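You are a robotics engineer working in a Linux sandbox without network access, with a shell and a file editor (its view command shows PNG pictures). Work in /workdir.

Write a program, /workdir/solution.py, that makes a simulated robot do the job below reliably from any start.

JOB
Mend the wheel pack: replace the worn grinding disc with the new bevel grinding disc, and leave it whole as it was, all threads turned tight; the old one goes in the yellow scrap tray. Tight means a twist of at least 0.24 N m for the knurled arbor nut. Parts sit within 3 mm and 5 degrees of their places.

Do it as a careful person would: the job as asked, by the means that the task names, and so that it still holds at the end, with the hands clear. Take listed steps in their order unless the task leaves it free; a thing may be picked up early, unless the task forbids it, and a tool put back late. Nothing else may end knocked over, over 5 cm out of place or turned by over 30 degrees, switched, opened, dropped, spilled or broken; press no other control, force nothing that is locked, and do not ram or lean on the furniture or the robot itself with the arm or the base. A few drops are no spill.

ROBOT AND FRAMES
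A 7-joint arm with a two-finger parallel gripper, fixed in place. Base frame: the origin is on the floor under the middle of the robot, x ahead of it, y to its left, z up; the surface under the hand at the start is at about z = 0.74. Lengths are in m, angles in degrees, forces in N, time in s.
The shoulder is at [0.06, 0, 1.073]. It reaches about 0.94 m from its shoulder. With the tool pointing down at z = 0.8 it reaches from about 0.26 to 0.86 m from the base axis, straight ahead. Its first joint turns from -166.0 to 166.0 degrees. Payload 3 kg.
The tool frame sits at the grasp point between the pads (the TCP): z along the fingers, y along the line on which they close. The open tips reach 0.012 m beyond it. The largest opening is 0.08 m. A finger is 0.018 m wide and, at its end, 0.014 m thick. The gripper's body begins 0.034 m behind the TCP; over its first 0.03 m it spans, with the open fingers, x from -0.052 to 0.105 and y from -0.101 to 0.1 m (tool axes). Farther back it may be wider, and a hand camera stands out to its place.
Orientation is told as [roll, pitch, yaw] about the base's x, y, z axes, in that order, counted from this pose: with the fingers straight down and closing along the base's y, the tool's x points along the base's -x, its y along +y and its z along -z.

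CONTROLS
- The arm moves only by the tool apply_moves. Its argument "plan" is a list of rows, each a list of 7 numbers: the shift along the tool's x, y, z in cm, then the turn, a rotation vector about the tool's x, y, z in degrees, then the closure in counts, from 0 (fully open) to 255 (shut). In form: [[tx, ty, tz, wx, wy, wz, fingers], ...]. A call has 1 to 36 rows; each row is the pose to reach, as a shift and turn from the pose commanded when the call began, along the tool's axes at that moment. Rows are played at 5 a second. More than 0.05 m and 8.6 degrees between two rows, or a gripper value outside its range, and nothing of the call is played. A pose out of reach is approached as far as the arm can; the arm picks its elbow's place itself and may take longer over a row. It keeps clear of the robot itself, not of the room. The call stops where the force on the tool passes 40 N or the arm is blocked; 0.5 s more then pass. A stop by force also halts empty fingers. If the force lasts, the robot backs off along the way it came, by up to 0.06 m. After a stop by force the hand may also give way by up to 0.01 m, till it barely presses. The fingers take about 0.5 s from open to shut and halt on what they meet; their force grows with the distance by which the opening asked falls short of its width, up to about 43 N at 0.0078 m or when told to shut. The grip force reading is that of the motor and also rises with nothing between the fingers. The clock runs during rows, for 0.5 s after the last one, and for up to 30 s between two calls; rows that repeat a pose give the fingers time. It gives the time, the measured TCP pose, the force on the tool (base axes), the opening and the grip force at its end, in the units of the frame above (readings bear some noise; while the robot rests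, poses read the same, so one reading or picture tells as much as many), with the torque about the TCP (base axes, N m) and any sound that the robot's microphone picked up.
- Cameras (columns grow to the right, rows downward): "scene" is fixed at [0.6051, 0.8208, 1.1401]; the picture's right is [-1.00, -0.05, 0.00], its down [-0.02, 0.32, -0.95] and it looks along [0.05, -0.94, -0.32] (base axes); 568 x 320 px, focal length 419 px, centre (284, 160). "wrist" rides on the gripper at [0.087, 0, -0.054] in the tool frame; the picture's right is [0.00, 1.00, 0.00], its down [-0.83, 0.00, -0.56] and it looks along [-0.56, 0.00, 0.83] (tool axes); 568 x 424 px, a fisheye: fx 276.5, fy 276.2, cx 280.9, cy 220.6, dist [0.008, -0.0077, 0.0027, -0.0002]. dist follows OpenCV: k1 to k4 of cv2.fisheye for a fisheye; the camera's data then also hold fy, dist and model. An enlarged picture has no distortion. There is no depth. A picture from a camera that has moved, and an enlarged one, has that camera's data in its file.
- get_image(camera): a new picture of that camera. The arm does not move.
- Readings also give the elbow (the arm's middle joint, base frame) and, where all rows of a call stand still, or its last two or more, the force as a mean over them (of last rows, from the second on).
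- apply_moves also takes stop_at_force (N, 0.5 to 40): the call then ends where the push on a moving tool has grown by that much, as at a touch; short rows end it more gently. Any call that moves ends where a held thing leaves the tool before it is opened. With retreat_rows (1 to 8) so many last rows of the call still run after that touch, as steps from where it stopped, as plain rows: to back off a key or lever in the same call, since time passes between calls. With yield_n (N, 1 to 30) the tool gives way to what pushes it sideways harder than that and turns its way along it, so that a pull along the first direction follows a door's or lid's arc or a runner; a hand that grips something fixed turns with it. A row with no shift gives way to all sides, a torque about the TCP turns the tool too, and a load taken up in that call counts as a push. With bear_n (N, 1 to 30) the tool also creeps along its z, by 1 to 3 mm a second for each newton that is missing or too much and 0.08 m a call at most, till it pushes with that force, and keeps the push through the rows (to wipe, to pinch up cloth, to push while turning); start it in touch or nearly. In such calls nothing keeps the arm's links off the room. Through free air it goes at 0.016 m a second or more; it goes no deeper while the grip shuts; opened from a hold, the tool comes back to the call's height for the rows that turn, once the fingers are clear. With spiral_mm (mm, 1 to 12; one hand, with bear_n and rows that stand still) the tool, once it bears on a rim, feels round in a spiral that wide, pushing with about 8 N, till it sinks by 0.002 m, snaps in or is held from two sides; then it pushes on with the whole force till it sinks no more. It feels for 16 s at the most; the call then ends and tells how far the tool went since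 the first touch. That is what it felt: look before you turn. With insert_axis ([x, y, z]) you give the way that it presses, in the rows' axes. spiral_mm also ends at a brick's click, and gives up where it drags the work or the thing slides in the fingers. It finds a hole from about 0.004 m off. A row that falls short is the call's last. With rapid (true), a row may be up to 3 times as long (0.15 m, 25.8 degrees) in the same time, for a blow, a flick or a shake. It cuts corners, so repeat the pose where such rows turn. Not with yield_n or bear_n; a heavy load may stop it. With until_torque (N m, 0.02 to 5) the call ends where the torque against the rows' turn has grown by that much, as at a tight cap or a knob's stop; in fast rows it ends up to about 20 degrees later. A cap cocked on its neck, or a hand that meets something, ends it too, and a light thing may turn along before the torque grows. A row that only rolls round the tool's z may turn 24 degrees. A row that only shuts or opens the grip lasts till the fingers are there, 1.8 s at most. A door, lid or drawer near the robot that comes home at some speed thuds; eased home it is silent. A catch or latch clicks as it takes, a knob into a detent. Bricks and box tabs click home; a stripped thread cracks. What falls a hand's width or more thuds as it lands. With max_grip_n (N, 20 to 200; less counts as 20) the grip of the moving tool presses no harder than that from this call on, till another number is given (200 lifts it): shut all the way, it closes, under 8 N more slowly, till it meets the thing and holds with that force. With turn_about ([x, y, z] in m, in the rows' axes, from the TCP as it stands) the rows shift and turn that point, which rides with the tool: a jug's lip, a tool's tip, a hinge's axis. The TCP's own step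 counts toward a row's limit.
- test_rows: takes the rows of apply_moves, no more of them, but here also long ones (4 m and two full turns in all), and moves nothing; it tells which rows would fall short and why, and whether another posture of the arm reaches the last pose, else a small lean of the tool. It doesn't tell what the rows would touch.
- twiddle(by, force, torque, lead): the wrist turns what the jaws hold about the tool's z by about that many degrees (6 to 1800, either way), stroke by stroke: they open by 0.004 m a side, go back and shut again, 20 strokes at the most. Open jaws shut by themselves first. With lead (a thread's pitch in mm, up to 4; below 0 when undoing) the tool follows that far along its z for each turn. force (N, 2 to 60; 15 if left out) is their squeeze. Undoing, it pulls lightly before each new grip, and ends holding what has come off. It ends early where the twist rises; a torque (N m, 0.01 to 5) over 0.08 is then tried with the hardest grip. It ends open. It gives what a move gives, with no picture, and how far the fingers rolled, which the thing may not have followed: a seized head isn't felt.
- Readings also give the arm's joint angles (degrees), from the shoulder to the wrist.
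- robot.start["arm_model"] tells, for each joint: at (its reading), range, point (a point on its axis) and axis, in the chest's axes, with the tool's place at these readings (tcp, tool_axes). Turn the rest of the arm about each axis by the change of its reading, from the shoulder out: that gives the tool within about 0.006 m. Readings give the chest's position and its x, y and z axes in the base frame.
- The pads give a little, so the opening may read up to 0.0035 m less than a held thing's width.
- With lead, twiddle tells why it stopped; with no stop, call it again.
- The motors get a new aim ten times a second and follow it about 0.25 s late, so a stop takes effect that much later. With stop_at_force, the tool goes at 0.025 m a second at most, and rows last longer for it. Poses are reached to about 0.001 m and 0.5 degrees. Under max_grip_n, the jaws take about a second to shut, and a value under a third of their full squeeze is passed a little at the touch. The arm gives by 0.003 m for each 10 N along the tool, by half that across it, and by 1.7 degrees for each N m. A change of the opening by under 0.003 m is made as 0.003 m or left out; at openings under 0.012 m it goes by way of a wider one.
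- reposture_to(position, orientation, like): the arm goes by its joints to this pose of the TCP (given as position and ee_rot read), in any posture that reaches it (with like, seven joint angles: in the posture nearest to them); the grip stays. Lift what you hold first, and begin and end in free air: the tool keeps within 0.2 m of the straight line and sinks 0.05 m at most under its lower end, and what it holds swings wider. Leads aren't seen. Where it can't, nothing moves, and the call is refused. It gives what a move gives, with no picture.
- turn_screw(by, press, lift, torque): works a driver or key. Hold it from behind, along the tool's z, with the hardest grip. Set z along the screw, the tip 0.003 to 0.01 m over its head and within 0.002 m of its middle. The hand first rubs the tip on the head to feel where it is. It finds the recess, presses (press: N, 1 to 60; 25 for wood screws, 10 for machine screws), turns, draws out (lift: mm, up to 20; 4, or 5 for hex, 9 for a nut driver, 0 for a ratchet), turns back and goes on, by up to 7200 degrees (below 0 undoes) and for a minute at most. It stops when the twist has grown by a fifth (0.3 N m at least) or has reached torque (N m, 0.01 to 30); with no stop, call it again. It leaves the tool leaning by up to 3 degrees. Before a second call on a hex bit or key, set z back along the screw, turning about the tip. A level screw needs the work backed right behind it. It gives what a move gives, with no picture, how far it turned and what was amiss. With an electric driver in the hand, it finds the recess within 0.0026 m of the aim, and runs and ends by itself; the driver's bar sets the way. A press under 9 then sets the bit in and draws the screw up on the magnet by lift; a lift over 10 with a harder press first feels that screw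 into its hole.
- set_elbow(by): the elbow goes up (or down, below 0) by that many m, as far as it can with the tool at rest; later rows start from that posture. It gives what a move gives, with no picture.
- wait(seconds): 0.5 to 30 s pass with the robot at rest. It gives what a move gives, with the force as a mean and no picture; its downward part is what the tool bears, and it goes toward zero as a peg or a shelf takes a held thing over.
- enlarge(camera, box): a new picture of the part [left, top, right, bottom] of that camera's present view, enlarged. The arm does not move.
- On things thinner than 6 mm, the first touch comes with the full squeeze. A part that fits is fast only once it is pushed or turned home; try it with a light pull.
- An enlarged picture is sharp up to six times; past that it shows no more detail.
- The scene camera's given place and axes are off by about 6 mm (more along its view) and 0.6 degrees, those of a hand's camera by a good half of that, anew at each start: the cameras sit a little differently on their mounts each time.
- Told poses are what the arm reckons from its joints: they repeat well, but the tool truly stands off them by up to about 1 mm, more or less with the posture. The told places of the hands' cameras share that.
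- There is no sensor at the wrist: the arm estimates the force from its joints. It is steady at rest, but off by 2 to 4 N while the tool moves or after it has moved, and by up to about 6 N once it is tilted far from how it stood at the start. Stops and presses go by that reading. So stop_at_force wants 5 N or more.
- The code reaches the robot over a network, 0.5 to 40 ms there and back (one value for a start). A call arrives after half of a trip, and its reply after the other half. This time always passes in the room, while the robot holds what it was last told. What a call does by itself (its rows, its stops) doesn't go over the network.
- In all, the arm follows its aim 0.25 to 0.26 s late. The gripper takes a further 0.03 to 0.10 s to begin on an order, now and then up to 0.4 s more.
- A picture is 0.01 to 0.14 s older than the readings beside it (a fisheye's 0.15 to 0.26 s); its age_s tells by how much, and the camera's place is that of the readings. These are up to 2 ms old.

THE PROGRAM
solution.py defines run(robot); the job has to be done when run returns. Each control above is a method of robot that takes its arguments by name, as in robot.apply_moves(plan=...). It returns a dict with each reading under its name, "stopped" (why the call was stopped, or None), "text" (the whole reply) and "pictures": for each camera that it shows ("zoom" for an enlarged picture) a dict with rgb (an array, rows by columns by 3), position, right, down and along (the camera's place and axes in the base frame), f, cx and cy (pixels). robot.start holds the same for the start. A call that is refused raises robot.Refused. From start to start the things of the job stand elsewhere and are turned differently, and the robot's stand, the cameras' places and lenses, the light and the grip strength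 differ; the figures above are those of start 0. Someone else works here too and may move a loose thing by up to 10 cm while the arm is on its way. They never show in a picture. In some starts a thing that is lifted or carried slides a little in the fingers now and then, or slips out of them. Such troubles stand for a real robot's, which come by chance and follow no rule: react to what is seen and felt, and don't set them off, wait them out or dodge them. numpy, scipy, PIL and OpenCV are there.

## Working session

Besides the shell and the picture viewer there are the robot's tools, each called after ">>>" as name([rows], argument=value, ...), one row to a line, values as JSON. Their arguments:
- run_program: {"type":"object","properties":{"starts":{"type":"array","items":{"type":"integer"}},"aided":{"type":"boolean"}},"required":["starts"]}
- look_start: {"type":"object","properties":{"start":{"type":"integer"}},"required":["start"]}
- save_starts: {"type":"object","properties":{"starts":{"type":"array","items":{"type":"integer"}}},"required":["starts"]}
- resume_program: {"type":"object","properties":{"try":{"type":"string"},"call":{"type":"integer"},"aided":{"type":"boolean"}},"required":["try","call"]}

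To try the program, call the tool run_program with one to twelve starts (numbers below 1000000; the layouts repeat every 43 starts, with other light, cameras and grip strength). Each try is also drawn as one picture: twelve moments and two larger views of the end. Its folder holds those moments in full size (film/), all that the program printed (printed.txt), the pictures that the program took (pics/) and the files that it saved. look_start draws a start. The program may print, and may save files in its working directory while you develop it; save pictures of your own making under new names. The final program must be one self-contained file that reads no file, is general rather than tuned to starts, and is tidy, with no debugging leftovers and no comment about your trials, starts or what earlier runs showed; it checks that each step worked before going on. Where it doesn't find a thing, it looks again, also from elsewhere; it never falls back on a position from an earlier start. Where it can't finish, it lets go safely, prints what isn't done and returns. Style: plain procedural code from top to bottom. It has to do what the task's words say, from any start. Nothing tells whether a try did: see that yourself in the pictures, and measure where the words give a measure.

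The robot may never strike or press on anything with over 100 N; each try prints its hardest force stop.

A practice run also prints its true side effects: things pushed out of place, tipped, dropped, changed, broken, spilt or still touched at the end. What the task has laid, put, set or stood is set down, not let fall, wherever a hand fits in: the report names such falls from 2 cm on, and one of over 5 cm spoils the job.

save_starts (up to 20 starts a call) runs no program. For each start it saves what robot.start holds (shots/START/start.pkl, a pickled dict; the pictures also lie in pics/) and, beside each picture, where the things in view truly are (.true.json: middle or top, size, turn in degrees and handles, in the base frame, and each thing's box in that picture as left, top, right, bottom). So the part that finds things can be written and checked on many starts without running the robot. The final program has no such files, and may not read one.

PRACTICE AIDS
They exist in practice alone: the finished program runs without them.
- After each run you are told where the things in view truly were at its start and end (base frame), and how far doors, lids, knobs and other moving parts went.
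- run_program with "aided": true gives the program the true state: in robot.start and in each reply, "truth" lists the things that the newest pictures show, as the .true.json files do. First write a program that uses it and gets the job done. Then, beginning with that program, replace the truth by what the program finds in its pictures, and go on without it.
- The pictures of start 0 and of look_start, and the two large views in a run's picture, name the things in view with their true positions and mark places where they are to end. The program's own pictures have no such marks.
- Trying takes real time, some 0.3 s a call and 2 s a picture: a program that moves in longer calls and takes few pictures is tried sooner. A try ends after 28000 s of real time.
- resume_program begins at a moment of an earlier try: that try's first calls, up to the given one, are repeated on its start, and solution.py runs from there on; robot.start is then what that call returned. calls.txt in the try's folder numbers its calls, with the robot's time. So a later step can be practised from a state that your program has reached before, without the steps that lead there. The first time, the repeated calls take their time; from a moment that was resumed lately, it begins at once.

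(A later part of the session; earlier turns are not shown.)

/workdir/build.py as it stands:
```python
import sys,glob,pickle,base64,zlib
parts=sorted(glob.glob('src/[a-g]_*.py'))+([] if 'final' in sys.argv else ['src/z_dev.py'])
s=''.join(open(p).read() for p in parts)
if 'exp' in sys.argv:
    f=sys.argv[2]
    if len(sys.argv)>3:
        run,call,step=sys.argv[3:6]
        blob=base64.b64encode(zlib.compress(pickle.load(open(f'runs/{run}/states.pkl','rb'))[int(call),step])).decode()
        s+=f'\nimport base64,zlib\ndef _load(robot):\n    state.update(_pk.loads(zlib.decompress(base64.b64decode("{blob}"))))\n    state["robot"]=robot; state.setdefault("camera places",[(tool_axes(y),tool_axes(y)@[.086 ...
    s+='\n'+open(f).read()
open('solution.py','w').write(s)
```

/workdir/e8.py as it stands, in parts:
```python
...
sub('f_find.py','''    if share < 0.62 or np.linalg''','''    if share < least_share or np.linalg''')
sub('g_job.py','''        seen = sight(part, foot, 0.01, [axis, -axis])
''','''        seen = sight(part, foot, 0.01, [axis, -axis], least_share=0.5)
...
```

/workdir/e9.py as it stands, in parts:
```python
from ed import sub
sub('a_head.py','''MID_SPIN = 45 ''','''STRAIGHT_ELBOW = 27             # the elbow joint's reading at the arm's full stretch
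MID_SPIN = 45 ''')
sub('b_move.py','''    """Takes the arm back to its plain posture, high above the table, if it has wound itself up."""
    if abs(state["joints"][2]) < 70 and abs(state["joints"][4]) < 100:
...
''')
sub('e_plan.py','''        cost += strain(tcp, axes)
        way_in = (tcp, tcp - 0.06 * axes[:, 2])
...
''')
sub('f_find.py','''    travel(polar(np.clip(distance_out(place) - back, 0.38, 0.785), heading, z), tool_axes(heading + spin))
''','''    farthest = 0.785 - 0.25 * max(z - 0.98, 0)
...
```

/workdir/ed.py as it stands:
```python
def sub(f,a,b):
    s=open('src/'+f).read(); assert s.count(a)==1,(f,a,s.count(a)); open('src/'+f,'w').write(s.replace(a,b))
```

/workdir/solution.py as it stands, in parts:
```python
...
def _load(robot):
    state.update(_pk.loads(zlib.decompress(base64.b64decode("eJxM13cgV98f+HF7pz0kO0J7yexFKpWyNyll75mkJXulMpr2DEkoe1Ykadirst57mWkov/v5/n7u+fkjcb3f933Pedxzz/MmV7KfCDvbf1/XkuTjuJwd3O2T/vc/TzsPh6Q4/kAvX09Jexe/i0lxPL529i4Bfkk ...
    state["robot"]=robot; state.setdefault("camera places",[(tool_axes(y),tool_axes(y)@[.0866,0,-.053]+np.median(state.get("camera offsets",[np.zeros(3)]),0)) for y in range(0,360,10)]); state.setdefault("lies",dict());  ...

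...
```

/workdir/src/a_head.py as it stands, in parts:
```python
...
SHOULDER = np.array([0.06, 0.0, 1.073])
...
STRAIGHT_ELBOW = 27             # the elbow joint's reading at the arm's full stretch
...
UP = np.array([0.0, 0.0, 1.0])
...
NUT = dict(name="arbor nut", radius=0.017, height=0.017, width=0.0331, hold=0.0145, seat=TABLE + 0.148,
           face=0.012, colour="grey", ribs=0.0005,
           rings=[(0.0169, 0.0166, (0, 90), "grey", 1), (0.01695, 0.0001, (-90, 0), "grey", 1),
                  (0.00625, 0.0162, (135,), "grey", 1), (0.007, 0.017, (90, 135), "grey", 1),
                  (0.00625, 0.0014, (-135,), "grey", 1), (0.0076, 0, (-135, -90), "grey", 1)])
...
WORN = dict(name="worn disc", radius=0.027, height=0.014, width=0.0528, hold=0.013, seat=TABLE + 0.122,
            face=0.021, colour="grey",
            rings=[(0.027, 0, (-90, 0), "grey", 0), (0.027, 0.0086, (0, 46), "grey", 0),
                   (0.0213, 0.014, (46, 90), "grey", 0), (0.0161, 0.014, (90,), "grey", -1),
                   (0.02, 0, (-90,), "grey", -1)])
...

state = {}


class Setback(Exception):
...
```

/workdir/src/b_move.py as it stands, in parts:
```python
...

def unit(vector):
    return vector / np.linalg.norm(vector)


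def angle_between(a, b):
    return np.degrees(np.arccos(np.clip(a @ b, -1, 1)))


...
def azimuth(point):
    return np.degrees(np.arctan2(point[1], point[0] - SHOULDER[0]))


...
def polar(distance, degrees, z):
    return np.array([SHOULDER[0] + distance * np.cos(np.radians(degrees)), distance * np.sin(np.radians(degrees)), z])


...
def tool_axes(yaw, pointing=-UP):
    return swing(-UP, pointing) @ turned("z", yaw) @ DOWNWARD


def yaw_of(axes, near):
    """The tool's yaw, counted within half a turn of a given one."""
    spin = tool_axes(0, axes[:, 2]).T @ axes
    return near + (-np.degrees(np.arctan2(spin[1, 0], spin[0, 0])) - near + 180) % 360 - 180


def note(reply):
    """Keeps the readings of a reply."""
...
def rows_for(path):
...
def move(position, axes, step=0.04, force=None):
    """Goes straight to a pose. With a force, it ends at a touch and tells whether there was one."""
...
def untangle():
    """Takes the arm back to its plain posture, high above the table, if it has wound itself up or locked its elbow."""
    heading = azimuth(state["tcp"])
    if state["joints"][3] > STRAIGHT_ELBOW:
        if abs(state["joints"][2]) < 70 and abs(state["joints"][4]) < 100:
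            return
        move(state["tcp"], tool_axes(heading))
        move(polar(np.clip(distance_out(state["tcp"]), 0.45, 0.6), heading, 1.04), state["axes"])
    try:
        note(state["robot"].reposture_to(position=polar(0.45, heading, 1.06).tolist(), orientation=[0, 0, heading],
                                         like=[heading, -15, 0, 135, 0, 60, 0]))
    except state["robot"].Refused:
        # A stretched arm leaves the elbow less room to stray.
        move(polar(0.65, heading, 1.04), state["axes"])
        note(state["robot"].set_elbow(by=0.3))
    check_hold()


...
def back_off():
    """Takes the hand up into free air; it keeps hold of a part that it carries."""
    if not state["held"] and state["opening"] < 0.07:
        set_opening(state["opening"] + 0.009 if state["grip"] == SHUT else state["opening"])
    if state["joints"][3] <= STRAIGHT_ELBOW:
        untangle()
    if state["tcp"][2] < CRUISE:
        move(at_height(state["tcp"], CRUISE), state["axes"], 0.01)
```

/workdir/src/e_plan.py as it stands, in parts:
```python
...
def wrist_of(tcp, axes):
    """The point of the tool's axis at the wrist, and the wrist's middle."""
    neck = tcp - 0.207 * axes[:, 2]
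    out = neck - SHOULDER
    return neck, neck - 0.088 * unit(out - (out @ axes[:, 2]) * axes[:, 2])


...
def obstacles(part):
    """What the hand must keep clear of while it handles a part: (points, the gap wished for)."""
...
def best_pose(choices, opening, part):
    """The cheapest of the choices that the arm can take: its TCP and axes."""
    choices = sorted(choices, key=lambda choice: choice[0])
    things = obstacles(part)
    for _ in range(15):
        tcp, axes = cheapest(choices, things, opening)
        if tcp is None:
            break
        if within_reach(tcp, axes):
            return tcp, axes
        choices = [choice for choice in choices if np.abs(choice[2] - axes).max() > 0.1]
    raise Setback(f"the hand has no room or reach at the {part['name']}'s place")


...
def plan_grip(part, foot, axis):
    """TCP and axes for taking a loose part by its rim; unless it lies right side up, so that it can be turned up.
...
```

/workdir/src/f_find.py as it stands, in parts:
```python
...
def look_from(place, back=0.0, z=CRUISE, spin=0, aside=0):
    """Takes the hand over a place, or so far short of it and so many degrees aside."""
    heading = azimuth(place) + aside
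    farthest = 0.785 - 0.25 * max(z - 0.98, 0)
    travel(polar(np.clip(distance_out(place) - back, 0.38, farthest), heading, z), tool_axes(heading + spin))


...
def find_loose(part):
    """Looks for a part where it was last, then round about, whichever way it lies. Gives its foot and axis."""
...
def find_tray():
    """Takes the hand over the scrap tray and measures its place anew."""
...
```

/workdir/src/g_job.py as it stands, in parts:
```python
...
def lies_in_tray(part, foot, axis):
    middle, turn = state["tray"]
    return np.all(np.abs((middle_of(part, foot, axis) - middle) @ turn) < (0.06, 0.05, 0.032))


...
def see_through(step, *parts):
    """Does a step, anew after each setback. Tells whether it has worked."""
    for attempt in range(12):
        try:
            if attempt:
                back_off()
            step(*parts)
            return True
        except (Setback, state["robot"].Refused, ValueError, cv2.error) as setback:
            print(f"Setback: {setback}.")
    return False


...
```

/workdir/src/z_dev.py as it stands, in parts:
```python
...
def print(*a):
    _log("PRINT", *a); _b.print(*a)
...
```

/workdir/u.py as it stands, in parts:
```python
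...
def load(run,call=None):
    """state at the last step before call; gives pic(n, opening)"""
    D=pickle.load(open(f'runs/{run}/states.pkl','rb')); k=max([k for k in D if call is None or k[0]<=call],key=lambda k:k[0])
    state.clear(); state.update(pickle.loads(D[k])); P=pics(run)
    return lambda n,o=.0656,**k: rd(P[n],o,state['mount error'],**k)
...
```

>>> resume_program(try="056_start135", call=167)

```text
start 135: the program ran to its end; ended at 441 s after 5 calls; force stops 0; side effects: pack worn is still touched; picture: runs/057_start135/film.png
truly, at the start (base frame, m): grinding arbor middle [0.543, 0.53, 0.822], turned -33.0 degrees; blue spacer middle [0.543, 0.53, 0.792], turned -33.0 degrees; flat grinding disc middle [0.543, 0.53, 0.804], turned -33.0 degrees; red spacer middle [0.543, 0.53, 0.817], turned -33.0 degrees; conical grinding disc middle [0.543, 0.53, 0.834], turned -33.0 degrees; purple spacer middle [0.543, 0.53, 0.853], turned -33.0 degrees; bevel grinding disc middle [0.702, 0.381, 0.758], turned 16.0 degrees; clamp flange middle [0.543, 0.53, 0.882], turned -33.0 degrees; knurled arbor nut middle [0.543, 0.53, 0.896], turned -33.0 degrees; worn grinding disc middle [0.543, 0.53, 0.869], turned -33.0 degrees; yellow scrap tray top [0.5, 0.773, 0.744], turned -41.0 degrees
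truly, at the end (base frame, m): grinding arbor middle [0.543, 0.53, 0.822], turned -32.0 degrees; blue spacer middle [0.543, 0.53, 0.792], turned -32.0 degrees; flat grinding disc middle [0.543, 0.53, 0.804], turned -32.0 degrees; red spacer middle [0.543, 0.53, 0.817], turned -32.0 degrees; conical grinding disc middle [0.543, 0.53, 0.834], turned -32.0 degrees; purple spacer middle [0.543, 0.53, 0.853], turned -32.0 degrees; bevel grinding disc middle [0.702, 0.381, 0.758], turned 16.0 degrees; clamp flange middle [0.532, 0.389, 0.746], turned -30.0 degrees; knurled arbor nut middle [0.442, 0.43, 0.748], turned -77.0 degrees; worn grinding disc middle [0.232, 0.749, 1.031], turned -3.0 degrees; yellow scrap tray top [0.5, 0.773, 0.744], turned -41.0 degrees; yellow sealing cap middle [0.133, 0.966, 0.768], turned -45.0 degrees; scrap tray middle [0.5, 0.773, 0.754], turned -41.0 degrees; cap board middle [0.065, 1.034, 0.749], turned -45.0 degrees
r(0.65, heading, 1.04), state["axes"])
    ~~~~^^^^^^^^^^^^^^^^^^^^^^^^^^^^^^^^^^^^^^^^^^^
  File "solution.py", line 180, in move
    raise Setback(f"a move was cut short ({stopped or 'out of reach'})")
<run_path>.Setback: a move was cut short (out of reach)

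sim time 441.4 calls 172
```

```bash
cd /workdir && cut -c1-400 runs/057_start135/log.txt; cat > x11.py <<'E'
def _run(robot):
    _load(robot); state["grip"]=255
    h=azimuth(state["tcp"]); J=state["joints"]
    for pos,like in ((polar(0.45,h,1.06),[h,-15,0,135,0,60,0]),(polar(0.6,h,1.06),[h,15,0,100,0,60,0]),(polar(0.72,h,1.06),[h,40,0,65,0,75,0]),(polar(0.72,h,1.06),None),(polar(0.45,h,1.06),None)):
        try:
            note(robot.reposture_to(position=pos.tolist(),orientation=[0,0,h],**({"like":like} if like else {})))
            print("OK",pos,like,state["joints"]); break
        except robot.Refused as e: print("REF",pos,str(e)[:300])
E
python build.py exp x11.py 056_start135 167 lay_aside && python -c "import solution"
```

```text
    170 get_image wrist 
STEP back_off [] call 170
    172 t441 mv3 g255  [0.2316, 0.7493, 1.0361] [0.0, 1.5, 76.7] F [-1.0, 0.3, -1.2] Tz 0.1 o 0.0525 j [80, 74, -65, 6, 63, 104, -2] e-0.06  
PRINT r(0.65, heading, 1.04), state["axes"])
    ~~~~^^^^^^^^^^^^^^^^^^^^^^^^^^^^^^^^^^^^^^^^^^^
  File "solution.py", line 180, in move
    raise Setback(f"a move was cut short ({stopped or 'out of reach'})")
<run_path>.Setback: a move was cut short (out of reach)
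```

>>> resume_program(try="056_start135", call=167)

```text
start 135: the program ran to its end; ended at 441 s after 8 calls; force stops 0; side effects: pack worn is still touched; picture: runs/058_start135/film.png
truly, at the start (base frame, m): grinding arbor middle [0.543, 0.53, 0.822], turned -33.0 degrees; blue spacer middle [0.543, 0.53, 0.792], turned -33.0 degrees; flat grinding disc middle [0.543, 0.53, 0.804], turned -33.0 degrees; red spacer middle [0.543, 0.53, 0.817], turned -33.0 degrees; conical grinding disc middle [0.543, 0.53, 0.834], turned -33.0 degrees; purple spacer middle [0.543, 0.53, 0.853], turned -33.0 degrees; bevel grinding disc middle [0.702, 0.381, 0.758], turned 16.0 degrees; clamp flange middle [0.543, 0.53, 0.882], turned -33.0 degrees; knurled arbor nut middle [0.543, 0.53, 0.896], turned -33.0 degrees; worn grinding disc middle [0.543, 0.53, 0.869], turned -33.0 degrees; yellow scrap tray top [0.5, 0.773, 0.744], turned -41.0 degrees
truly, at the end (base frame, m): grinding arbor middle [0.543, 0.53, 0.822], turned -32.0 degrees; blue spacer middle [0.543, 0.53, 0.792], turned -32.0 degrees; flat grinding disc middle [0.543, 0.53, 0.804], turned -32.0 degrees; red spacer middle [0.543, 0.53, 0.817], turned -32.0 degrees; conical grinding disc middle [0.543, 0.53, 0.834], turned -32.0 degrees; purple spacer middle [0.543, 0.53, 0.853], turned -32.0 degrees; bevel grinding disc middle [0.702, 0.381, 0.758], turned 16.0 degrees; clamp flange middle [0.532, 0.389, 0.746], turned -30.0 degrees; knurled arbor nut middle [0.442, 0.43, 0.748], turned -77.0 degrees; worn grinding disc middle [0.232, 0.749, 1.031], turned -3.0 degrees; yellow scrap tray top [0.5, 0.773, 0.744], turned -41.0 degrees; yellow sealing cap middle [0.133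, 0.966, 0.768], turned -45.0 degrees; scrap tray middle [0.5, 0.773, 0.754], turned -41.0 degrees; cap board middle [0.065, 1.034, 0.749], turned -45.0 degrees
REF [0.16045554 0.43864414 1.06      ] it found no way there; nothing moved
REF [0.19394072 0.58485886 1.06      ] it found no way there; nothing moved
REF [0.22072886 0.70183063 1.06      ] it found no way there; nothing moved
REF [0.22072886 0.70183063 1.06      ] it found no way there; nothing moved
REF [0.16045554 0.43864414 1.06      ] it found no way there; nothing moved
sim time 440.5 calls 175
```

```bash
cd /workdir && cat > x11.py <<'E'
def _run(robot):
    _load(robot); state["grip"]=255
    h=azimuth(state["tcp"]); print(robot.start.get("arm_model",{}).get("joints",[0,0,0,0])[3] if isinstance(robot.start.get("arm_model",{}),dict) else "")
    for k in range(3):
        out=unit(wrist_of(state["tcp"],state["axes"])[1]-SHOULDER)
        r=note(robot.apply_moves(plan=rows_for([(state["tcp"]+.012*out,state["axes"])])))
        print(state["joints"],r["stopped"],np.linalg.norm(wrist_of(state["tcp"],state["axes"])[1]-SHOULDER))
        try:
            note(robot.reposture_to(position=polar(0.45,h,1.06).tolist(),orientation=[0,0,h],like=[h,-15,0,135,0,60,0]))
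            print("OK",state["joints"]); break
        except robot.Refused as e: print("REF",str(e)[:300])
E
python build.py exp x11.py 056_start135 167 lay_aside && python -c "import solution"; python - <<'E'
import pickle
s=pickle.load(open('shots/0/start.pkl','rb')); m=s['arm_model']
print([ (j['range']) for j in (m['joints'] if 'joints' in m else list(m.values())[0])] if isinstance(m,dict) else m)
E
```

```text
Traceback (most recent call last):
  File "<stdin>", line 3, in <module>
TypeError: 'float' object is not subscriptable
```

>>> resume_program(try="056_start135", call=167)

```text
start 135: the program ran to its end; ended at 448 s after 5 calls; force stops 0; side effects: pack worn is still touched; picture: runs/059_start135/film.png
truly, at the start (base frame, m): grinding arbor middle [0.543, 0.53, 0.822], turned -33.0 degrees; blue spacer middle [0.543, 0.53, 0.792], turned -33.0 degrees; flat grinding disc middle [0.543, 0.53, 0.804], turned -33.0 degrees; red spacer middle [0.543, 0.53, 0.817], turned -33.0 degrees; conical grinding disc middle [0.543, 0.53, 0.834], turned -33.0 degrees; purple spacer middle [0.543, 0.53, 0.853], turned -33.0 degrees; bevel grinding disc middle [0.702, 0.381, 0.758], turned 16.0 degrees; clamp flange middle [0.543, 0.53, 0.882], turned -33.0 degrees; knurled arbor nut middle [0.543, 0.53, 0.896], turned -33.0 degrees; worn grinding disc middle [0.543, 0.53, 0.869], turned -33.0 degrees; yellow scrap tray top [0.5, 0.773, 0.744], turned -41.0 degrees
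truly, at the end (base frame, m): grinding arbor middle [0.543, 0.53, 0.822], turned -32.0 degrees; blue spacer middle [0.543, 0.53, 0.792], turned -32.0 degrees; flat grinding disc middle [0.543, 0.53, 0.804], turned -32.0 degrees; red spacer middle [0.543, 0.53, 0.817], turned -32.0 degrees; conical grinding disc middle [0.543, 0.53, 0.834], turned -32.0 degrees; purple spacer middle [0.543, 0.53, 0.853], turned -32.0 degrees; bevel grinding disc middle [0.702, 0.381, 0.758], turned 16.0 degrees; clamp flange middle [0.532, 0.389, 0.746], turned -30.0 degrees; knurled arbor nut middle [0.442, 0.43, 0.748], turned -77.0 degrees; worn grinding disc middle [0.161, 0.439, 1.055], turned -3.0 degrees; yellow scrap tray top [0.5, 0.773, 0.744], turned -41.0 degrees
0
[89.7, 68.1, -56.5, 24.6, 50.9, 98.7, -7.6] None 0.7183038309217163
OK [76.5, -15.9, 0.5, 137.7, 0.1, 58.3, 0.2]
sim time 447.5 calls 172
```

```bash
cd /workdir && python -c "
import pickle
print(str(pickle.load(open('shots/0/start.pkl','rb'))['arm_model'])[:1200])"
```

```text
{'at': [-13.79, -26.4, -0.84, 138.41, -0.42, 67.97, -14.42], 'range': [[-164.0, 164.0], [-99.0, 99.0], [-164.0, 164.0], [6.0, 174.0], [-164.0, 164.0], [-33.0, 179.0], [-209.0, 119.0]], 'point': [[0.06, 0.0, 0.0], [0.06, 0.0, 0.0], [-0.0765, 0.0335, 0.283], [-0.005, 0.0147, 0.3197], [0.3696, -0.082, 0.2523], [0.3696, -0.082, 0.2523], [0.4549, -0.1039, 0.1453]], 'axis': [[0.0, 0.0, 1.0], [0.2383, 0.9712, 0.0], [-0.4319, 0.106, 0.8957], [0.2511, 0.9679, 0.0065], [0.898, -0.2304, -0.3748], [0.2484, 0.9686, -0.0002], [0.0002, -0.0003, -1.0]], 'slides': [False, False, False, False, False, False, False], 'tcp': [0.4549, -0.1039, 0.0453], 'tool_axes': [[-1.0, -0.0007, -0.0002], [-0.0007, 1.0, -0.0003], [0.0002, -0.0003, -1.0]]}
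```

```bash
cd /workdir && cat > e10.py <<'E'
from ed import sub
sub('b_move.py','''    if state["joints"][3] > STRAIGHT_ELBOW:
        if abs(state["joints"][2]) < 70 and abs(state["joints"][4]) < 100:
            return
        move(state["tcp"], tool_axes(heading))
''','''    if state["joints"][3] <= STRAIGHT_ELBOW:
        # An elbow that has gone past its full stretch comes back only by way of it.
        outward = state["tcp"] + 0.014 * unit(state["tcp"] - SHOULDER)
        note(state["robot"].apply_moves(plan=rows_for([(outward, state["axes"])])))
    elif abs(state["joints"][2]) < 70 and abs(state["joints"][4]) < 100:
        return
    else:
        move(state["tcp"], tool_axes(heading))
''')
E
python e10.py && cat > x11.py <<'E'
def _run(robot):
    _load(robot); state["held"]=WORN; state["held width"]=.0525; state["grip"]=255
    back_off()
    print("RESULT",see_through(scrap,WORN),see_through(check_tray))
def check_tray():
    find_tray(); print(lies_in_tray(WORN,*find_loose(WORN)))
E
python build.py exp x11.py 056_start135 167 lay_aside && python -c "import solution"
```

```text
(no output)
```

>>> resume_program(try="056_start135", call=167)

```text
start 135: the program ran to its end; ended at 475 s after 32 calls; force stops 0; side effects: none; picture: runs/060_start135/film.png
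truly, at the start (base frame, m): grinding arbor middle [0.543, 0.53, 0.822], turned -33.0 degrees; blue spacer middle [0.543, 0.53, 0.792], turned -33.0 degrees; flat grinding disc middle [0.543, 0.53, 0.804], turned -33.0 degrees; red spacer middle [0.543, 0.53, 0.817], turned -33.0 degrees; conical grinding disc middle [0.543, 0.53, 0.834], turned -33.0 degrees; purple spacer middle [0.543, 0.53, 0.853], turned -33.0 degrees; bevel grinding disc middle [0.702, 0.381, 0.758], turned 16.0 degrees; clamp flange middle [0.543, 0.53, 0.882], turned -33.0 degrees; knurled arbor nut middle [0.543, 0.53, 0.896], turned -33.0 degrees; worn grinding disc middle [0.543, 0.53, 0.869], turned -33.0 degrees; yellow scrap tray top [0.5, 0.773, 0.744], turned -41.0 degrees
truly, at the end (base frame, m): grinding arbor middle [0.543, 0.53, 0.822], turned -32.0 degrees; blue spacer middle [0.543, 0.53, 0.792], turned -32.0 degrees; flat grinding disc middle [0.543, 0.53, 0.804], turned -32.0 degrees; red spacer middle [0.543, 0.53, 0.817], turned -32.0 degrees; conical grinding disc middle [0.543, 0.53, 0.834], turned -32.0 degrees; purple spacer middle [0.543, 0.53, 0.853], turned -32.0 degrees; bevel grinding disc middle [0.702, 0.381, 0.758], turned 16.0 degrees; clamp flange middle [0.532, 0.389, 0.746], turned -30.0 degrees; knurled arbor nut middle [0.442, 0.43, 0.748], turned -77.0 degrees; worn grinding disc middle [0.488, 0.756, 0.751], turned -22.0 degrees; yellow scrap tray top [0.5, 0.773, 0.744], turned -41.0 degrees; scrap tray middle [0.5, 0.773, 0.754], turned -41.0 degrees; blue sealing cap middle [0.723, 0.617, 0.758], turned -55.0 degrees; leaflet middle [0.845, 0.718, 0.873], turned -50.0 degrees
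True
RESULT True True
sim time 474.6 calls 199
```

```bash
cd /workdir && cat > e11.py <<'E'
from ed import sub
sub('a_head.py','''state = {}
''','''state = {}
chance = np.random.default_rng(0)
''')
sub('b_move.py','''def unit(vector):''','''def variety():
    """A random amount that is 0 as long as things go well, and grows when the same setback keeps coming."""
    return min(state["repeats"], 4) * chance.random()


def unit(vector):''')
sub('e_plan.py','''    choices = sorted(choices, key=lambda choice: choice[0])
    things = obstacles(part)
''','''    choices = sorted(((cost + variety(), *pose) for cost, *pose in choices), key=lambda choice: choice[0])
    things = obstacles(part)
''')
sub('f_find.py','''    heading = azimuth(place) + aside
    farthest''','''    heading = azimuth(place) + aside + 3 * (variety() - variety())
    farthest''')
sub('g_job.py','''    for attempt in range(12):
        try:
            if attempt:
                back_off()
''','''    setbacks = []
    for _ in range(12):
        state["repeats"] = len(setbacks) - len(set(setbacks))
        try:
            if setbacks:
                back_off()
''')
sub('g_job.py','''            print(f"Setback: {setback}.")
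''','''            print(f"Setback: {setback}.")
            setbacks.append(str(setback))
''')
E
python e11.py && sed -i 's/state\["held"\]=None; robot.n/state["held"]=None; state["repeats"]=0; robot.n/' build.py && sed -i 's/state.clear(); state.update(pickle.loads(D\[k\]));/state.clear(); state.update(pickle.loads(D[k])); state["repeats"]=0;/' u.py && python build.py final && python lint.py; python build.py && python -c "import solution" && cat > t41.py <<'E'
exec(open('u.py').read())
load('056_start136',60); within_reach=lambda *a:True
for r in (0,1,2,4,4):
    state['repeats']=r; t,x=plan_grip(NUT,np.array([.4,.42,.74]),UP); print(r,t,yaw_of(x,45).round(),angle_between(x[:,2],-UP).round())
E
python t41.py
```

```text
unused ['run']
1526 lines
0 [0.4    0.42   0.7545] 11.0 0.0
1 [0.4    0.42   0.7545] 11.0 0.0
2 [0.4    0.42   0.7545] 101.0 0.0
4 [0.4    0.42   0.7545] 101.0 0.0
4 [0.4    0.42   0.7545] 1.0 0.0
```

```bash
cd /workdir && python build.py final && python lint.py && python -c "import solution" && wc -l solution.py && ls
```

```text
unused ['run']
1526 lines
1525 solution.py
build.py
dev.py
e1.py
e10.py
e11.py
e2.py
e3.py
e4.py
e5.py
e6.py
e7.py
e8.py
e9.py
ed.py
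lg.py
lg2.py
lg3.py
lib0.py
lint.py
m.py
mont.py
nutset.pkl
old
pics
runs
shots
sl.py
solution.py
src
start0
t1.py
t10.py
t11.py
t12.py
t13.py
t14.py
t15.py
t16.py
t17.py
t18.py
t19.py
t2.py
t20.py
t21.py
t22.py
t23.py
t24.py
t25.py
t26.py
t27.py
t28.py
t29.py
t3.py
t30.py
t31.py
t32.py
t33.py
t34.py
t35.py
t36.py
t37.py
t38.py
t39.py
t4.py
t40.py
t41.py
t5.py
t6.py
t7.py
t8.py
t9.py
tab.py
tt.py
u.py
v
x1.py
x10.py
x11.py
x2.py
x3.py
x4.py
x5.py
x6.py
x7.py
x8.py
x9.py
xl.sh
```

```bash
cd /workdir && sed -n 1,420p solution.py
```

```text
"""Mends the wheel pack: nut and flange off, worn disc into the scrap tray, new disc on, flange and nut back."""

from collections import namedtuple
from itertools import islice, product

import cv2
import numpy as np
from scipy import ndimage, optimize
from scipy.spatial.transform import Rotation

TABLE = 0.74
TRAY_FLOOR = TABLE + 0.004
STUD_TOP = TABLE + 0.164
THREAD_START = TABLE + 0.1585   # height of the nut's foot where its thread takes
CRUISE = STUD_TOP + 0.041       # TCP height at which a held part clears the wheel pack
PITCH = 1.75                    # of the stud's thread, in mm
DEGREES_PER_M = 360000 / PITCH  # the nut's turn for its way along the stud
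TIGHT = 0.24                    # N m
SHOULDER = np.array([0.06, 0.0, 1.073])
UPPER_ARM, FOREARM = 0.327, 0.393
STRETCH = 0.714                 # farthest distance of the wrist from the shoulder
STRAIGHT_ELBOW = 27             # the elbow joint's reading at the arm's full stretch
MID_SPIN = 45                   # yaw, counted from straight outward, at the middle of the last joint's range
TURNING_LEAN = -33              # the hand's greatest lean toward its camera with the fingertips at the table
UP = np.array([0.0, 0.0, 1.0])
DOWNWARD = np.diag([-1.0, 1.0, -1.0])
CELL = 0.002                    # grid of the views from above
SHUT = 255
YELLOW = -0.4                   # a pixel is yellow where its "blue" channel lies under this

# A round part is seen by its circular edges. A ring is (radius, height over the part's foot, slopes of
# the normals of the faces that meet there, picture channel, sign of its outward step or 0 for either).
# "face" is a radius on its upper face, "width" the opening that holds it, "hold" the TCP's height over
# its foot, and "seat" the height of its foot in the pack.
NUT = dict(name="arbor nut", radius=0.017, height=0.017, width=0.0331, hold=0.0145, seat=TABLE + 0.148,
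           face=0.012, colour="grey", ribs=0.0005,
           rings=[(0.0169, 0.0166, (0, 90), "grey", 1), (0.01695, 0.0001, (-90, 0), "grey", 1),
                  (0.00625, 0.0162, (135,), "grey", 1), (0.007, 0.017, (90, 135), "grey", 1),
                  (0.00625, 0.0014, (-135,), "grey", 1), (0.0076, 0, (-135, -90), "grey", 1)])
FLANGE = dict(name="clamp flange", radius=0.0185, height=0.012, width=0.0355, hold=0.0135, seat=TABLE + 0.136,
              face=0.015, colour="grey",
              rings=[(0.0186, 0.0004, (-90, 0), "grey", 0), (0.0181, 0.012, (0, 90), "grey", 0),
                     (0.01865, 0.0114, (0,), "grey", -1), (0.0115, 0.012, (90,), "grey", 0),
                     (0.0102, 0.0108, (180,), "grey", 1), (0.0115, 0, (-90,), "grey", 0),
                     (0.0102, 0.0012, (-180,), "grey", 1)])
WORN = dict(name="worn disc", radius=0.027, height=0.014, width=0.0528, hold=0.013, seat=TABLE + 0.122,
            face=0.021, colour="grey",
            rings=[(0.027, 0, (-90, 0), "grey", 0), (0.027, 0.0086, (0, 46), "grey", 0),
                   (0.0213, 0.014, (46, 90), "grey", 0), (0.0161, 0.014, (90,), "grey", -1),
                   (0.02, 0, (-90,), "grey", -1)])
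NEW = dict(name="new disc", radius=0.027, height=0.014, width=0.0528, hold=0.0135, seat=TABLE + 0.122,
           face=0.021, colour="yellow",
           rings=[(0.027, 0, (-90, 0), "blue", 1), (0.027, 0.0086, (0, 46), "blue", 1),
                  (0.0213, 0.014, (46, 90), "blue", 1), (0.0161, 0.014, (90,), "blue", -1),
                  (0.02, 0, (-90,), "blue", -1)])
NUT_HOME = dict(NUT, rings=[(0.0168, 0.0166, (0, 90), "grey", 1), (0.0179, 0, (-90, 0), "grey", 1),
                            (0.00514, 0.016, (90,), "grey", -1)])
SPACER = dict(name="purple spacer", radius=0.028, height=0.018, seat=TABLE + 0.104,
              face=0.014, colour="purple", covers=[(0.017, h) for h in (0.004, 0.009, 0.018)],
              rings=[(0.02815, -0.0005, (0, 90), "red", -1), (0.0283, -0.0037, (-35, 0), "red", -1),
                     (0.02325, 0, (90,), "red", 1), (0.0159, 0.018, (0, 90), "blue", -1)])

Sighting = namedtuple("Sighting", "foot axis share cam")

state = {}
chance = np.random.default_rng(0)


class Setback(Exception):
    """A step did not work; it may be tried again."""


# ---------------------------------------------------------------- moving

def variety():
    """A random amount that is 0 as long as things go well, and grows when the same setback keeps coming."""
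    return min(state["repeats"], 4) * chance.random()


def unit(vector):
    return vector / np.linalg.norm(vector)


def angle_between(a, b):
    return np.degrees(np.arccos(np.clip(a @ b, -1, 1)))


def swing(a, b):
    """The shortest rotation that takes the unit vector a to b."""
    across = np.cross(a, b)
    return Rotation.from_rotvec(across / (np.linalg.norm(across) + 1e-12) * np.radians(angle_between(a, b))).as_matrix()


def turned(axis, degrees):
    return Rotation.from_euler(axis, degrees, degrees=True).as_matrix()


def azimuth(point):
    return np.degrees(np.arctan2(point[1], point[0] - SHOULDER[0]))


def distance_out(point):
    return np.hypot(point[1], point[0] - SHOULDER[0])


def polar(distance, degrees, z):
    return np.array([SHOULDER[0] + distance * np.cos(np.radians(degrees)), distance * np.sin(np.radians(degrees)), z])


def at_height(point, z):
    return np.array([point[0], point[1], z])


def tool_axes(yaw, pointing=-UP):
    return swing(-UP, pointing) @ turned("z", yaw) @ DOWNWARD


def yaw_of(axes, near):
    """The tool's yaw, counted within half a turn of a given one."""
    spin = tool_axes(0, axes[:, 2]).T @ axes
    return near + (-np.degrees(np.arctan2(spin[1, 0], spin[0, 0])) - near + 180) % 360 - 180


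def note(reply):
    """Keeps the readings of a reply."""
    state["tcp"] = np.array(reply["position"])
    state["axes"] = Rotation.from_euler("xyz", reply["ee_rot"], degrees=True).as_matrix() @ DOWNWARD
    state["joints"] = reply["joint angles"]
    state["elbow"] = np.array(reply["elbow"])
    state["opening"] = reply["opening"]
    state["twist"] = reply["ft_torque"][2]
    return reply


def check_hold():
    """Raises if the part that should be in the fingers has left them."""
    part = state["held"]
    if part and state["opening"] < state["held width"] - 0.008:
        state["held"] = None
        state["tumbled"].add(part["name"])
        state["places"][part["name"]], state["lies"][part["name"]] = at_height(state["tcp"], TABLE), UP
        raise Setback(f"the {part['name']} slipped out of the fingers")


def path_to(position, axes, step):
    """The poses on a straight way from the tool's pose to another, turning within the last joint's range."""
    start, first = state["tcp"], state["axes"]
    yaw = yaw_of(first, azimuth(start) - state["joints"][6])
    spin = 0 if axes is first else yaw_of(axes, azimuth(position) + MID_SPIN) - yaw
    turn = abs(spin) + 1.5 * angle_between(first[:, 2], axes[:, 2])
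    count = int(max(np.linalg.norm(position - start) / step, turn / 7.5)) + 1
    return [(start + share * (position - start),
             tool_axes(yaw + share * spin, unit(first[:, 2] + share * (axes[:, 2] - first[:, 2]))))
            for share in np.arange(1, count + 1) / count]


def rows_for(path):
    # Rows count from the pose last commanded, round which the readings scatter a little.
    near = np.linalg.norm(state["aim"] - state["tcp"]) < 0.0015
    base = (state["aim"] + state["tcp"]) / 2 if near else state["tcp"]
    return [[*(100 * (position - base) @ state["axes"]).tolist(),
             *Rotation.from_matrix(state["axes"].T @ axes).as_rotvec(degrees=True).tolist(), state["grip"]]
            for position, axes in path]


def within_reach(position, axes):
    """Whether the arm can come down to a pose from above it."""
    path = path_to(at_height(position, max(CRUISE, state["tcp"][2])), axes, 0.04)[::-4][::-1]
    path += [(at_height(position, z), axes) for z in np.linspace(CRUISE, position[2], 4)]
    return "would fall short" not in state["robot"].test_rows(plan=rows_for(path))


def move(position, axes, step=0.04, force=None):
    """Goes straight to a pose. With a force, it ends at a touch and tells whether there was one."""
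    path = path_to(position, axes, step)
    unknown_ground = np.linalg.norm((position - state.get("arbor", position))[:2]) > 0.4
    options = {"stop_at_force": force or 15} if force or unknown_ground else {}
    for done in range(0, len(path), 22):
        plan = rows_for(path[done:done + 22])
        state["aim"] = path[done + len(plan) - 1][0]
        stopped = note(state["robot"].apply_moves(plan=plan, **options))["stopped"]
        check_hold()
        if stopped and force:
            return True
        if stopped or np.linalg.norm(state["aim"] - state["tcp"]) > 0.008:
            raise Setback(f"a move was cut short ({stopped or 'out of reach'})")
    return False


def move_exactly(position, axes):
    """Goes to a pose and takes out what the first move left of the error."""
    move(position, axes, 0.02)
    if np.linalg.norm(state["tcp"] - position) > 0.0007 or angle_between(state["axes"][:, 2], axes[:, 2]) > 0.4:
        move(position, axes)


def raise_elbow():
    """Brings the elbow back above the arm where turning the hand has swung it aside."""
    left = unit(np.cross(UP, state["tcp"] - SHOULDER))
    if abs((state["elbow"] - SHOULDER) @ left) > 0.05:
        note(state["robot"].set_elbow(by=0.3))
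        check_hold()


def untangle():
    """Takes the arm back to its plain posture, high above the table, if it has wound itself up or locked its elbow."""
    heading = azimuth(state["tcp"])
    if state["joints"][3] <= STRAIGHT_ELBOW:
        # An elbow that has gone past its full stretch comes back only by way of it.
        outward = state["tcp"] + 0.014 * unit(state["tcp"] - SHOULDER)
        note(state["robot"].apply_moves(plan=rows_for([(outward, state["axes"])])))
    elif abs(state["joints"][2]) < 70 and abs(state["joints"][4]) < 100:
        return
    else:
        move(state["tcp"], tool_axes(heading))
        move(polar(np.clip(distance_out(state["tcp"]), 0.45, 0.6), heading, 1.04), state["axes"])
    try:
        note(state["robot"].reposture_to(position=polar(0.45, heading, 1.06).tolist(), orientation=[0, 0, heading],
                                         like=[heading, -15, 0, 135, 0, 60, 0]))
    except state["robot"].Refused:
        # A stretched arm leaves the elbow less room to stray.
        move(polar(0.65, heading, 1.04), state["axes"])
        note(state["robot"].set_elbow(by=0.3))
    check_hold()


def travel(position, axes):
    """Goes to a pose by way of the free air above the things on the table."""
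    if state["tcp"][2] < CRUISE - 0.005:
        move(at_height(state["tcp"], CRUISE), state["axes"], 0.03)
    untangle()
    above = at_height(position, max(position[2], CRUISE))
    if np.linalg.norm(above - state["tcp"]) > 0.002 or np.abs(axes - state["axes"]).max() > 0.02:
        move(above, axes)
    raise_elbow()
    if position[2] < CRUISE:
        move(position, axes, 0.03)


def counts(opening):
    return int(np.clip(SHUT * (1 - opening / 0.08), 0, SHUT))


def set_opening(opening):
    state["grip"] = counts(opening)
    note(state["robot"].apply_moves(plan=[[0, 0, 0, 0, 0, 0, state["grip"]]]))


def back_off():
    """Takes the hand up into free air; it keeps hold of a part that it carries."""
    if not state["held"] and state["opening"] < 0.07:
        set_opening(state["opening"] + 0.009 if state["grip"] == SHUT else state["opening"])
    if state["joints"][3] <= STRAIGHT_ELBOW:
        untangle()
    if state["tcp"][2] < CRUISE:
        move(at_height(state["tcp"], CRUISE), state["axes"], 0.01)


# ---------------------------------------------------------------- pictures

def project(cam, points):
    """Pixels (u, v) of base-frame points."""
    d = np.asarray(points, float) - cam["position"]
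    x, y, z = d @ cam["right"], d @ cam["down"], d @ cam["along"]
    if cam.get("model") == "fisheye":
        r = np.maximum(np.hypot(x, y), 1e-9)
        a = np.arctan2(r, z)
        k = cam["dist"]
        scale = a * (1 + a * a * (k[0] + a * a * (k[1] + a * a * (k[2] + a * a * k[3])))) / r
    else:
        scale = 1 / np.maximum(z, 1e-3)
    return np.stack([cam["cx"] + cam["f"] * x * scale,
                     cam["cy"] + cam.get("fy", cam["f"]) * y * scale], -1)


def along_sight(cam, point, z):
    """The point at height z that the camera sees in line with the given one."""
    eye = cam["position"]
    return eye + (point - eye) * (z - eye[2]) / (point[2] - eye[2])


def sample(image, uv, outside=0.0):
    """Bilinear values of an image at pixels of shape (n, m, 2)."""
    uv = np.asarray(uv, np.float32)
    return cv2.remap(image, uv[..., 0], uv[..., 1], cv2.INTER_LINEAR,
                     borderMode=cv2.BORDER_CONSTANT, borderValue=(outside,) * 4)


def clear_view(cam):
    """Mask of the pixels that neither the hand, its load nor the lens's rim hides."""
    rows, cols = cam["rgb"].shape[:2]
    mask = np.zeros((rows, cols), np.uint8)
    mask[3:-3, 3:-3] = 1
    if "tool" not in cam:
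        return mask
    tcp, axes, opening = cam["tool"]
    if cam.get("model") == "fisheye":
        v, u = np.mgrid[:rows, :cols]
        mask[np.hypot(u - cam["cx"], v - cam["cy"]) > 1.0 * cam["f"]] = 0
    half = opening / 2
    blocks = [[(x, y, -0.036) for x in (-0.05, 0.034) for y in np.linspace(-0.1, 0.1, 21)]]
    for side in (-1, 1):
        tip = [(x, side * (half + y), z) for x in (-0.011, 0.011)
               for y in (-0.001, 0.017) for z in (-0.009, 0.0135)]
        root = [(x, side * (half + y), z) for x in (-0.013, 0.013)
                for y, z in ((0.006, -0.008), (0.02, 0.0), (0.014, -0.036), (0.036, -0.022), (0.036, -0.036))]
        blocks += [tip, root]
    if cam.get("load"):
        turn = np.linspace(0, 2 * np.pi, 24)
        blocks.append([(cam["load"] * np.cos(t), cam["load"] * np.sin(t), z) for t in turn for z in (-0.005, 0.016)])
    for block in blocks:
        uv = np.clip(project(cam, tcp + np.array(block) @ axes.T), -2e4, 2e4)
        if block is blocks[0]:
            edge = uv[21:]
            cv2.fillPoly(mask, [np.int32(np.vstack([edge, edge[::-1] + (0, 2e3)]))], 0)
        else:
            cv2.fillConvexPoly(mask, cv2.convexHull(np.int32(uv)), 0)
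    return mask


def prepare(cam, tone=None):
    """Adds the channels in which things are sought: log brightness and log colour ratios.

    They count from the given tone, or else from that of the picture's grey areas.
    """
    logs = np.log(cv2.GaussianBlur(cam["rgb"].astype(np.float32), (0, 0), 0.8) + 8)
    channels = np.stack([logs.mean(2), logs[..., 0] - logs[..., 1], logs[..., 2] - logs[..., 1]])
    cam["clear"] = clear_view(cam)
    if tone is None:
        tone = np.median(channels[:, (cam["clear"] > 0) & (np.hypot(*channels[1:]) < 0.4)], 1)
    cam["tone"] = tone
    cam["grey"], cam["red"], cam["blue"] = channels - tone[:, None, None]
    return cam


def axis_frame(axis):
    """Two unit vectors across an axis."""
    a = unit(np.cross(axis, (1.0, 0, 0) if abs(axis[0]) < 0.8 else (0, 1.0, 0)))
    return a, np.cross(axis, a)


def visible_edges(cam, shape, foot, axis):
    """The edges of a round part that face the camera: (ring number, offsets from the foot, way out, way along)."""
    a, b = axis_frame(axis)
    side_on = abs(unit(cam["position"] - foot) @ axis) < 0.4
    for number, (radius, height, faces, _, _) in enumerate(shape["rings"]):
        turn = np.linspace(0, 2 * np.pi, int(24 + 2400 * radius), endpoint=False)
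        out = np.outer(np.cos(turn), a) + np.outer(np.sin(turn), b)
        offset = radius * out + height * axis
        eye = cam["position"] - foot - offset
        eye /= np.linalg.norm(eye, axis=1, keepdims=True)
        facing = [np.cos(np.radians(f)) * (out * eye).sum(1) + np.sin(np.radians(f)) * (eye @ axis)
                  for f in faces]
        if len(facing) == 1:
            seen = (facing[0] > 0.15) & (not side_on)
        else:
            margin = 0 if side_on else 0.06
            seen = (np.maximum(*facing) > margin) & (np.minimum(*facing) < -margin)
        if radius < 0.7 * shape["radius"]:
            seen &= np.sign(sum(faces)) * (eye @ axis) > 0.1
        for cover_radius, cover_height in shape.get("covers", ()):
            if cover_height > height + 1e-4:
                rise = (cover_height - height) / np.maximum(eye @ axis, 0.05)
                passing = offset + rise[:, None] * eye - cover_height * axis
                seen &= np.linalg.norm(passing, axis=1) > cover_radius
        if seen.any():
            yield number, offset[seen], out[seen], np.cross(axis, out[seen])
    if side_on:
        # The rim's straight outline between the first two rings counts too.
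        (radius, first, *_), (_, second, *_) = shape["rings"][:2]
        line = np.outer(np.linspace(first, second, 16)[2:-2], axis)
        for out in np.outer((-1, 1), unit(np.cross(cam["position"] - foot, axis))):
            yield 0, (radius + shape.get("ribs", 0)) * out + line, out, axis


def ring_points(cam, shape, foot, axis):
    """Points on the edges that the camera sees: offsets from the foot, outward normals in the picture, ring numbers."""
    offsets, normals, numbers = [np.zeros((0, 3))], [np.zeros((0, 2))], [np.zeros(0, int)]
    for number, offset, out, tangent in visible_edges(cam, shape, foot, axis):
        uv = project(cam, foot + offset)
        along = project(cam, foot + offset + 1e-4 * tangent) - uv
        normal = along[:, ::-1] * (1, -1) / np.linalg.norm(along, axis=1, keepdims=True)
        normal *= np.sign(((project(cam, foot + offset + 1e-4 * out) - uv) * normal).sum(1))[:, None]
        seen = sample(cam["clear"], uv[None])[0] > 0
        offsets.append(offset[seen])
        normals.append(normal[seen])
        numbers.append(np.full(seen.sum(), number))
    return np.vstack(offsets), np.vstack(normals), np.concatenate(numbers)


def edge_steps(cam, shape, uv, normals, numbers, shifts, gap):
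    """Step of each ring's own channel across its edge, at the given shifts along the normals."""
    steps = np.zeros((len(uv), len(shifts)), np.float32)
    spots = uv[:, None] + shifts[None, :, None] * normals[:, None]
    for number, (_, _, _, channel, sign) in enumerate(shape["rings"]):
        own = numbers == number
        if own.any():
            reach = gap * normals[own][:, None]
            step = sample(cam[channel], spots[own] + reach, np.nan) - sample(cam[channel], spots[own] - reach, np.nan)
            steps[own] = np.nan_to_num(step * sign if sign else np.abs(step))
    return steps


def fit_rings(cam, shape, foot, axis, tilts, windows=(3, 2, 1.2, 0.8, 0.6, 0.6)):
    """Moves a round part until its edges lie on the picture's; the windows are in mm.

    Gives its foot, its axis and the share of its visible edges that were found.
    """
    share = 0.0
    for window in windows:
        offsets, normals, numbers = ring_points(cam, shape, foot, axis)
        if len(offsets) < 25:
            return foot, axis, 0.0
        uv = project(cam, foot + offsets)
        pixel = cam["f"] * 0.001 / np.linalg.norm(foot - cam["position"])
        shifts = np.linspace(-1, 1, 31) * max(window * pixel, 2.0)
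        steps = edge_steps(cam, shape, uv, normals, numbers, shifts, max(1.2, 0.2 * pixel))
        best = np.argmax(steps * (1 - 0.4 * (shifts / shifts[-1]) ** 2), 1)
        strength = steps[np.arange(len(uv)), best]
        peak = np.maximum(steps - 0.6 * strength[:, None], 0) * (np.abs(shifts - shifts[best][:, None]) < 2.5)
```

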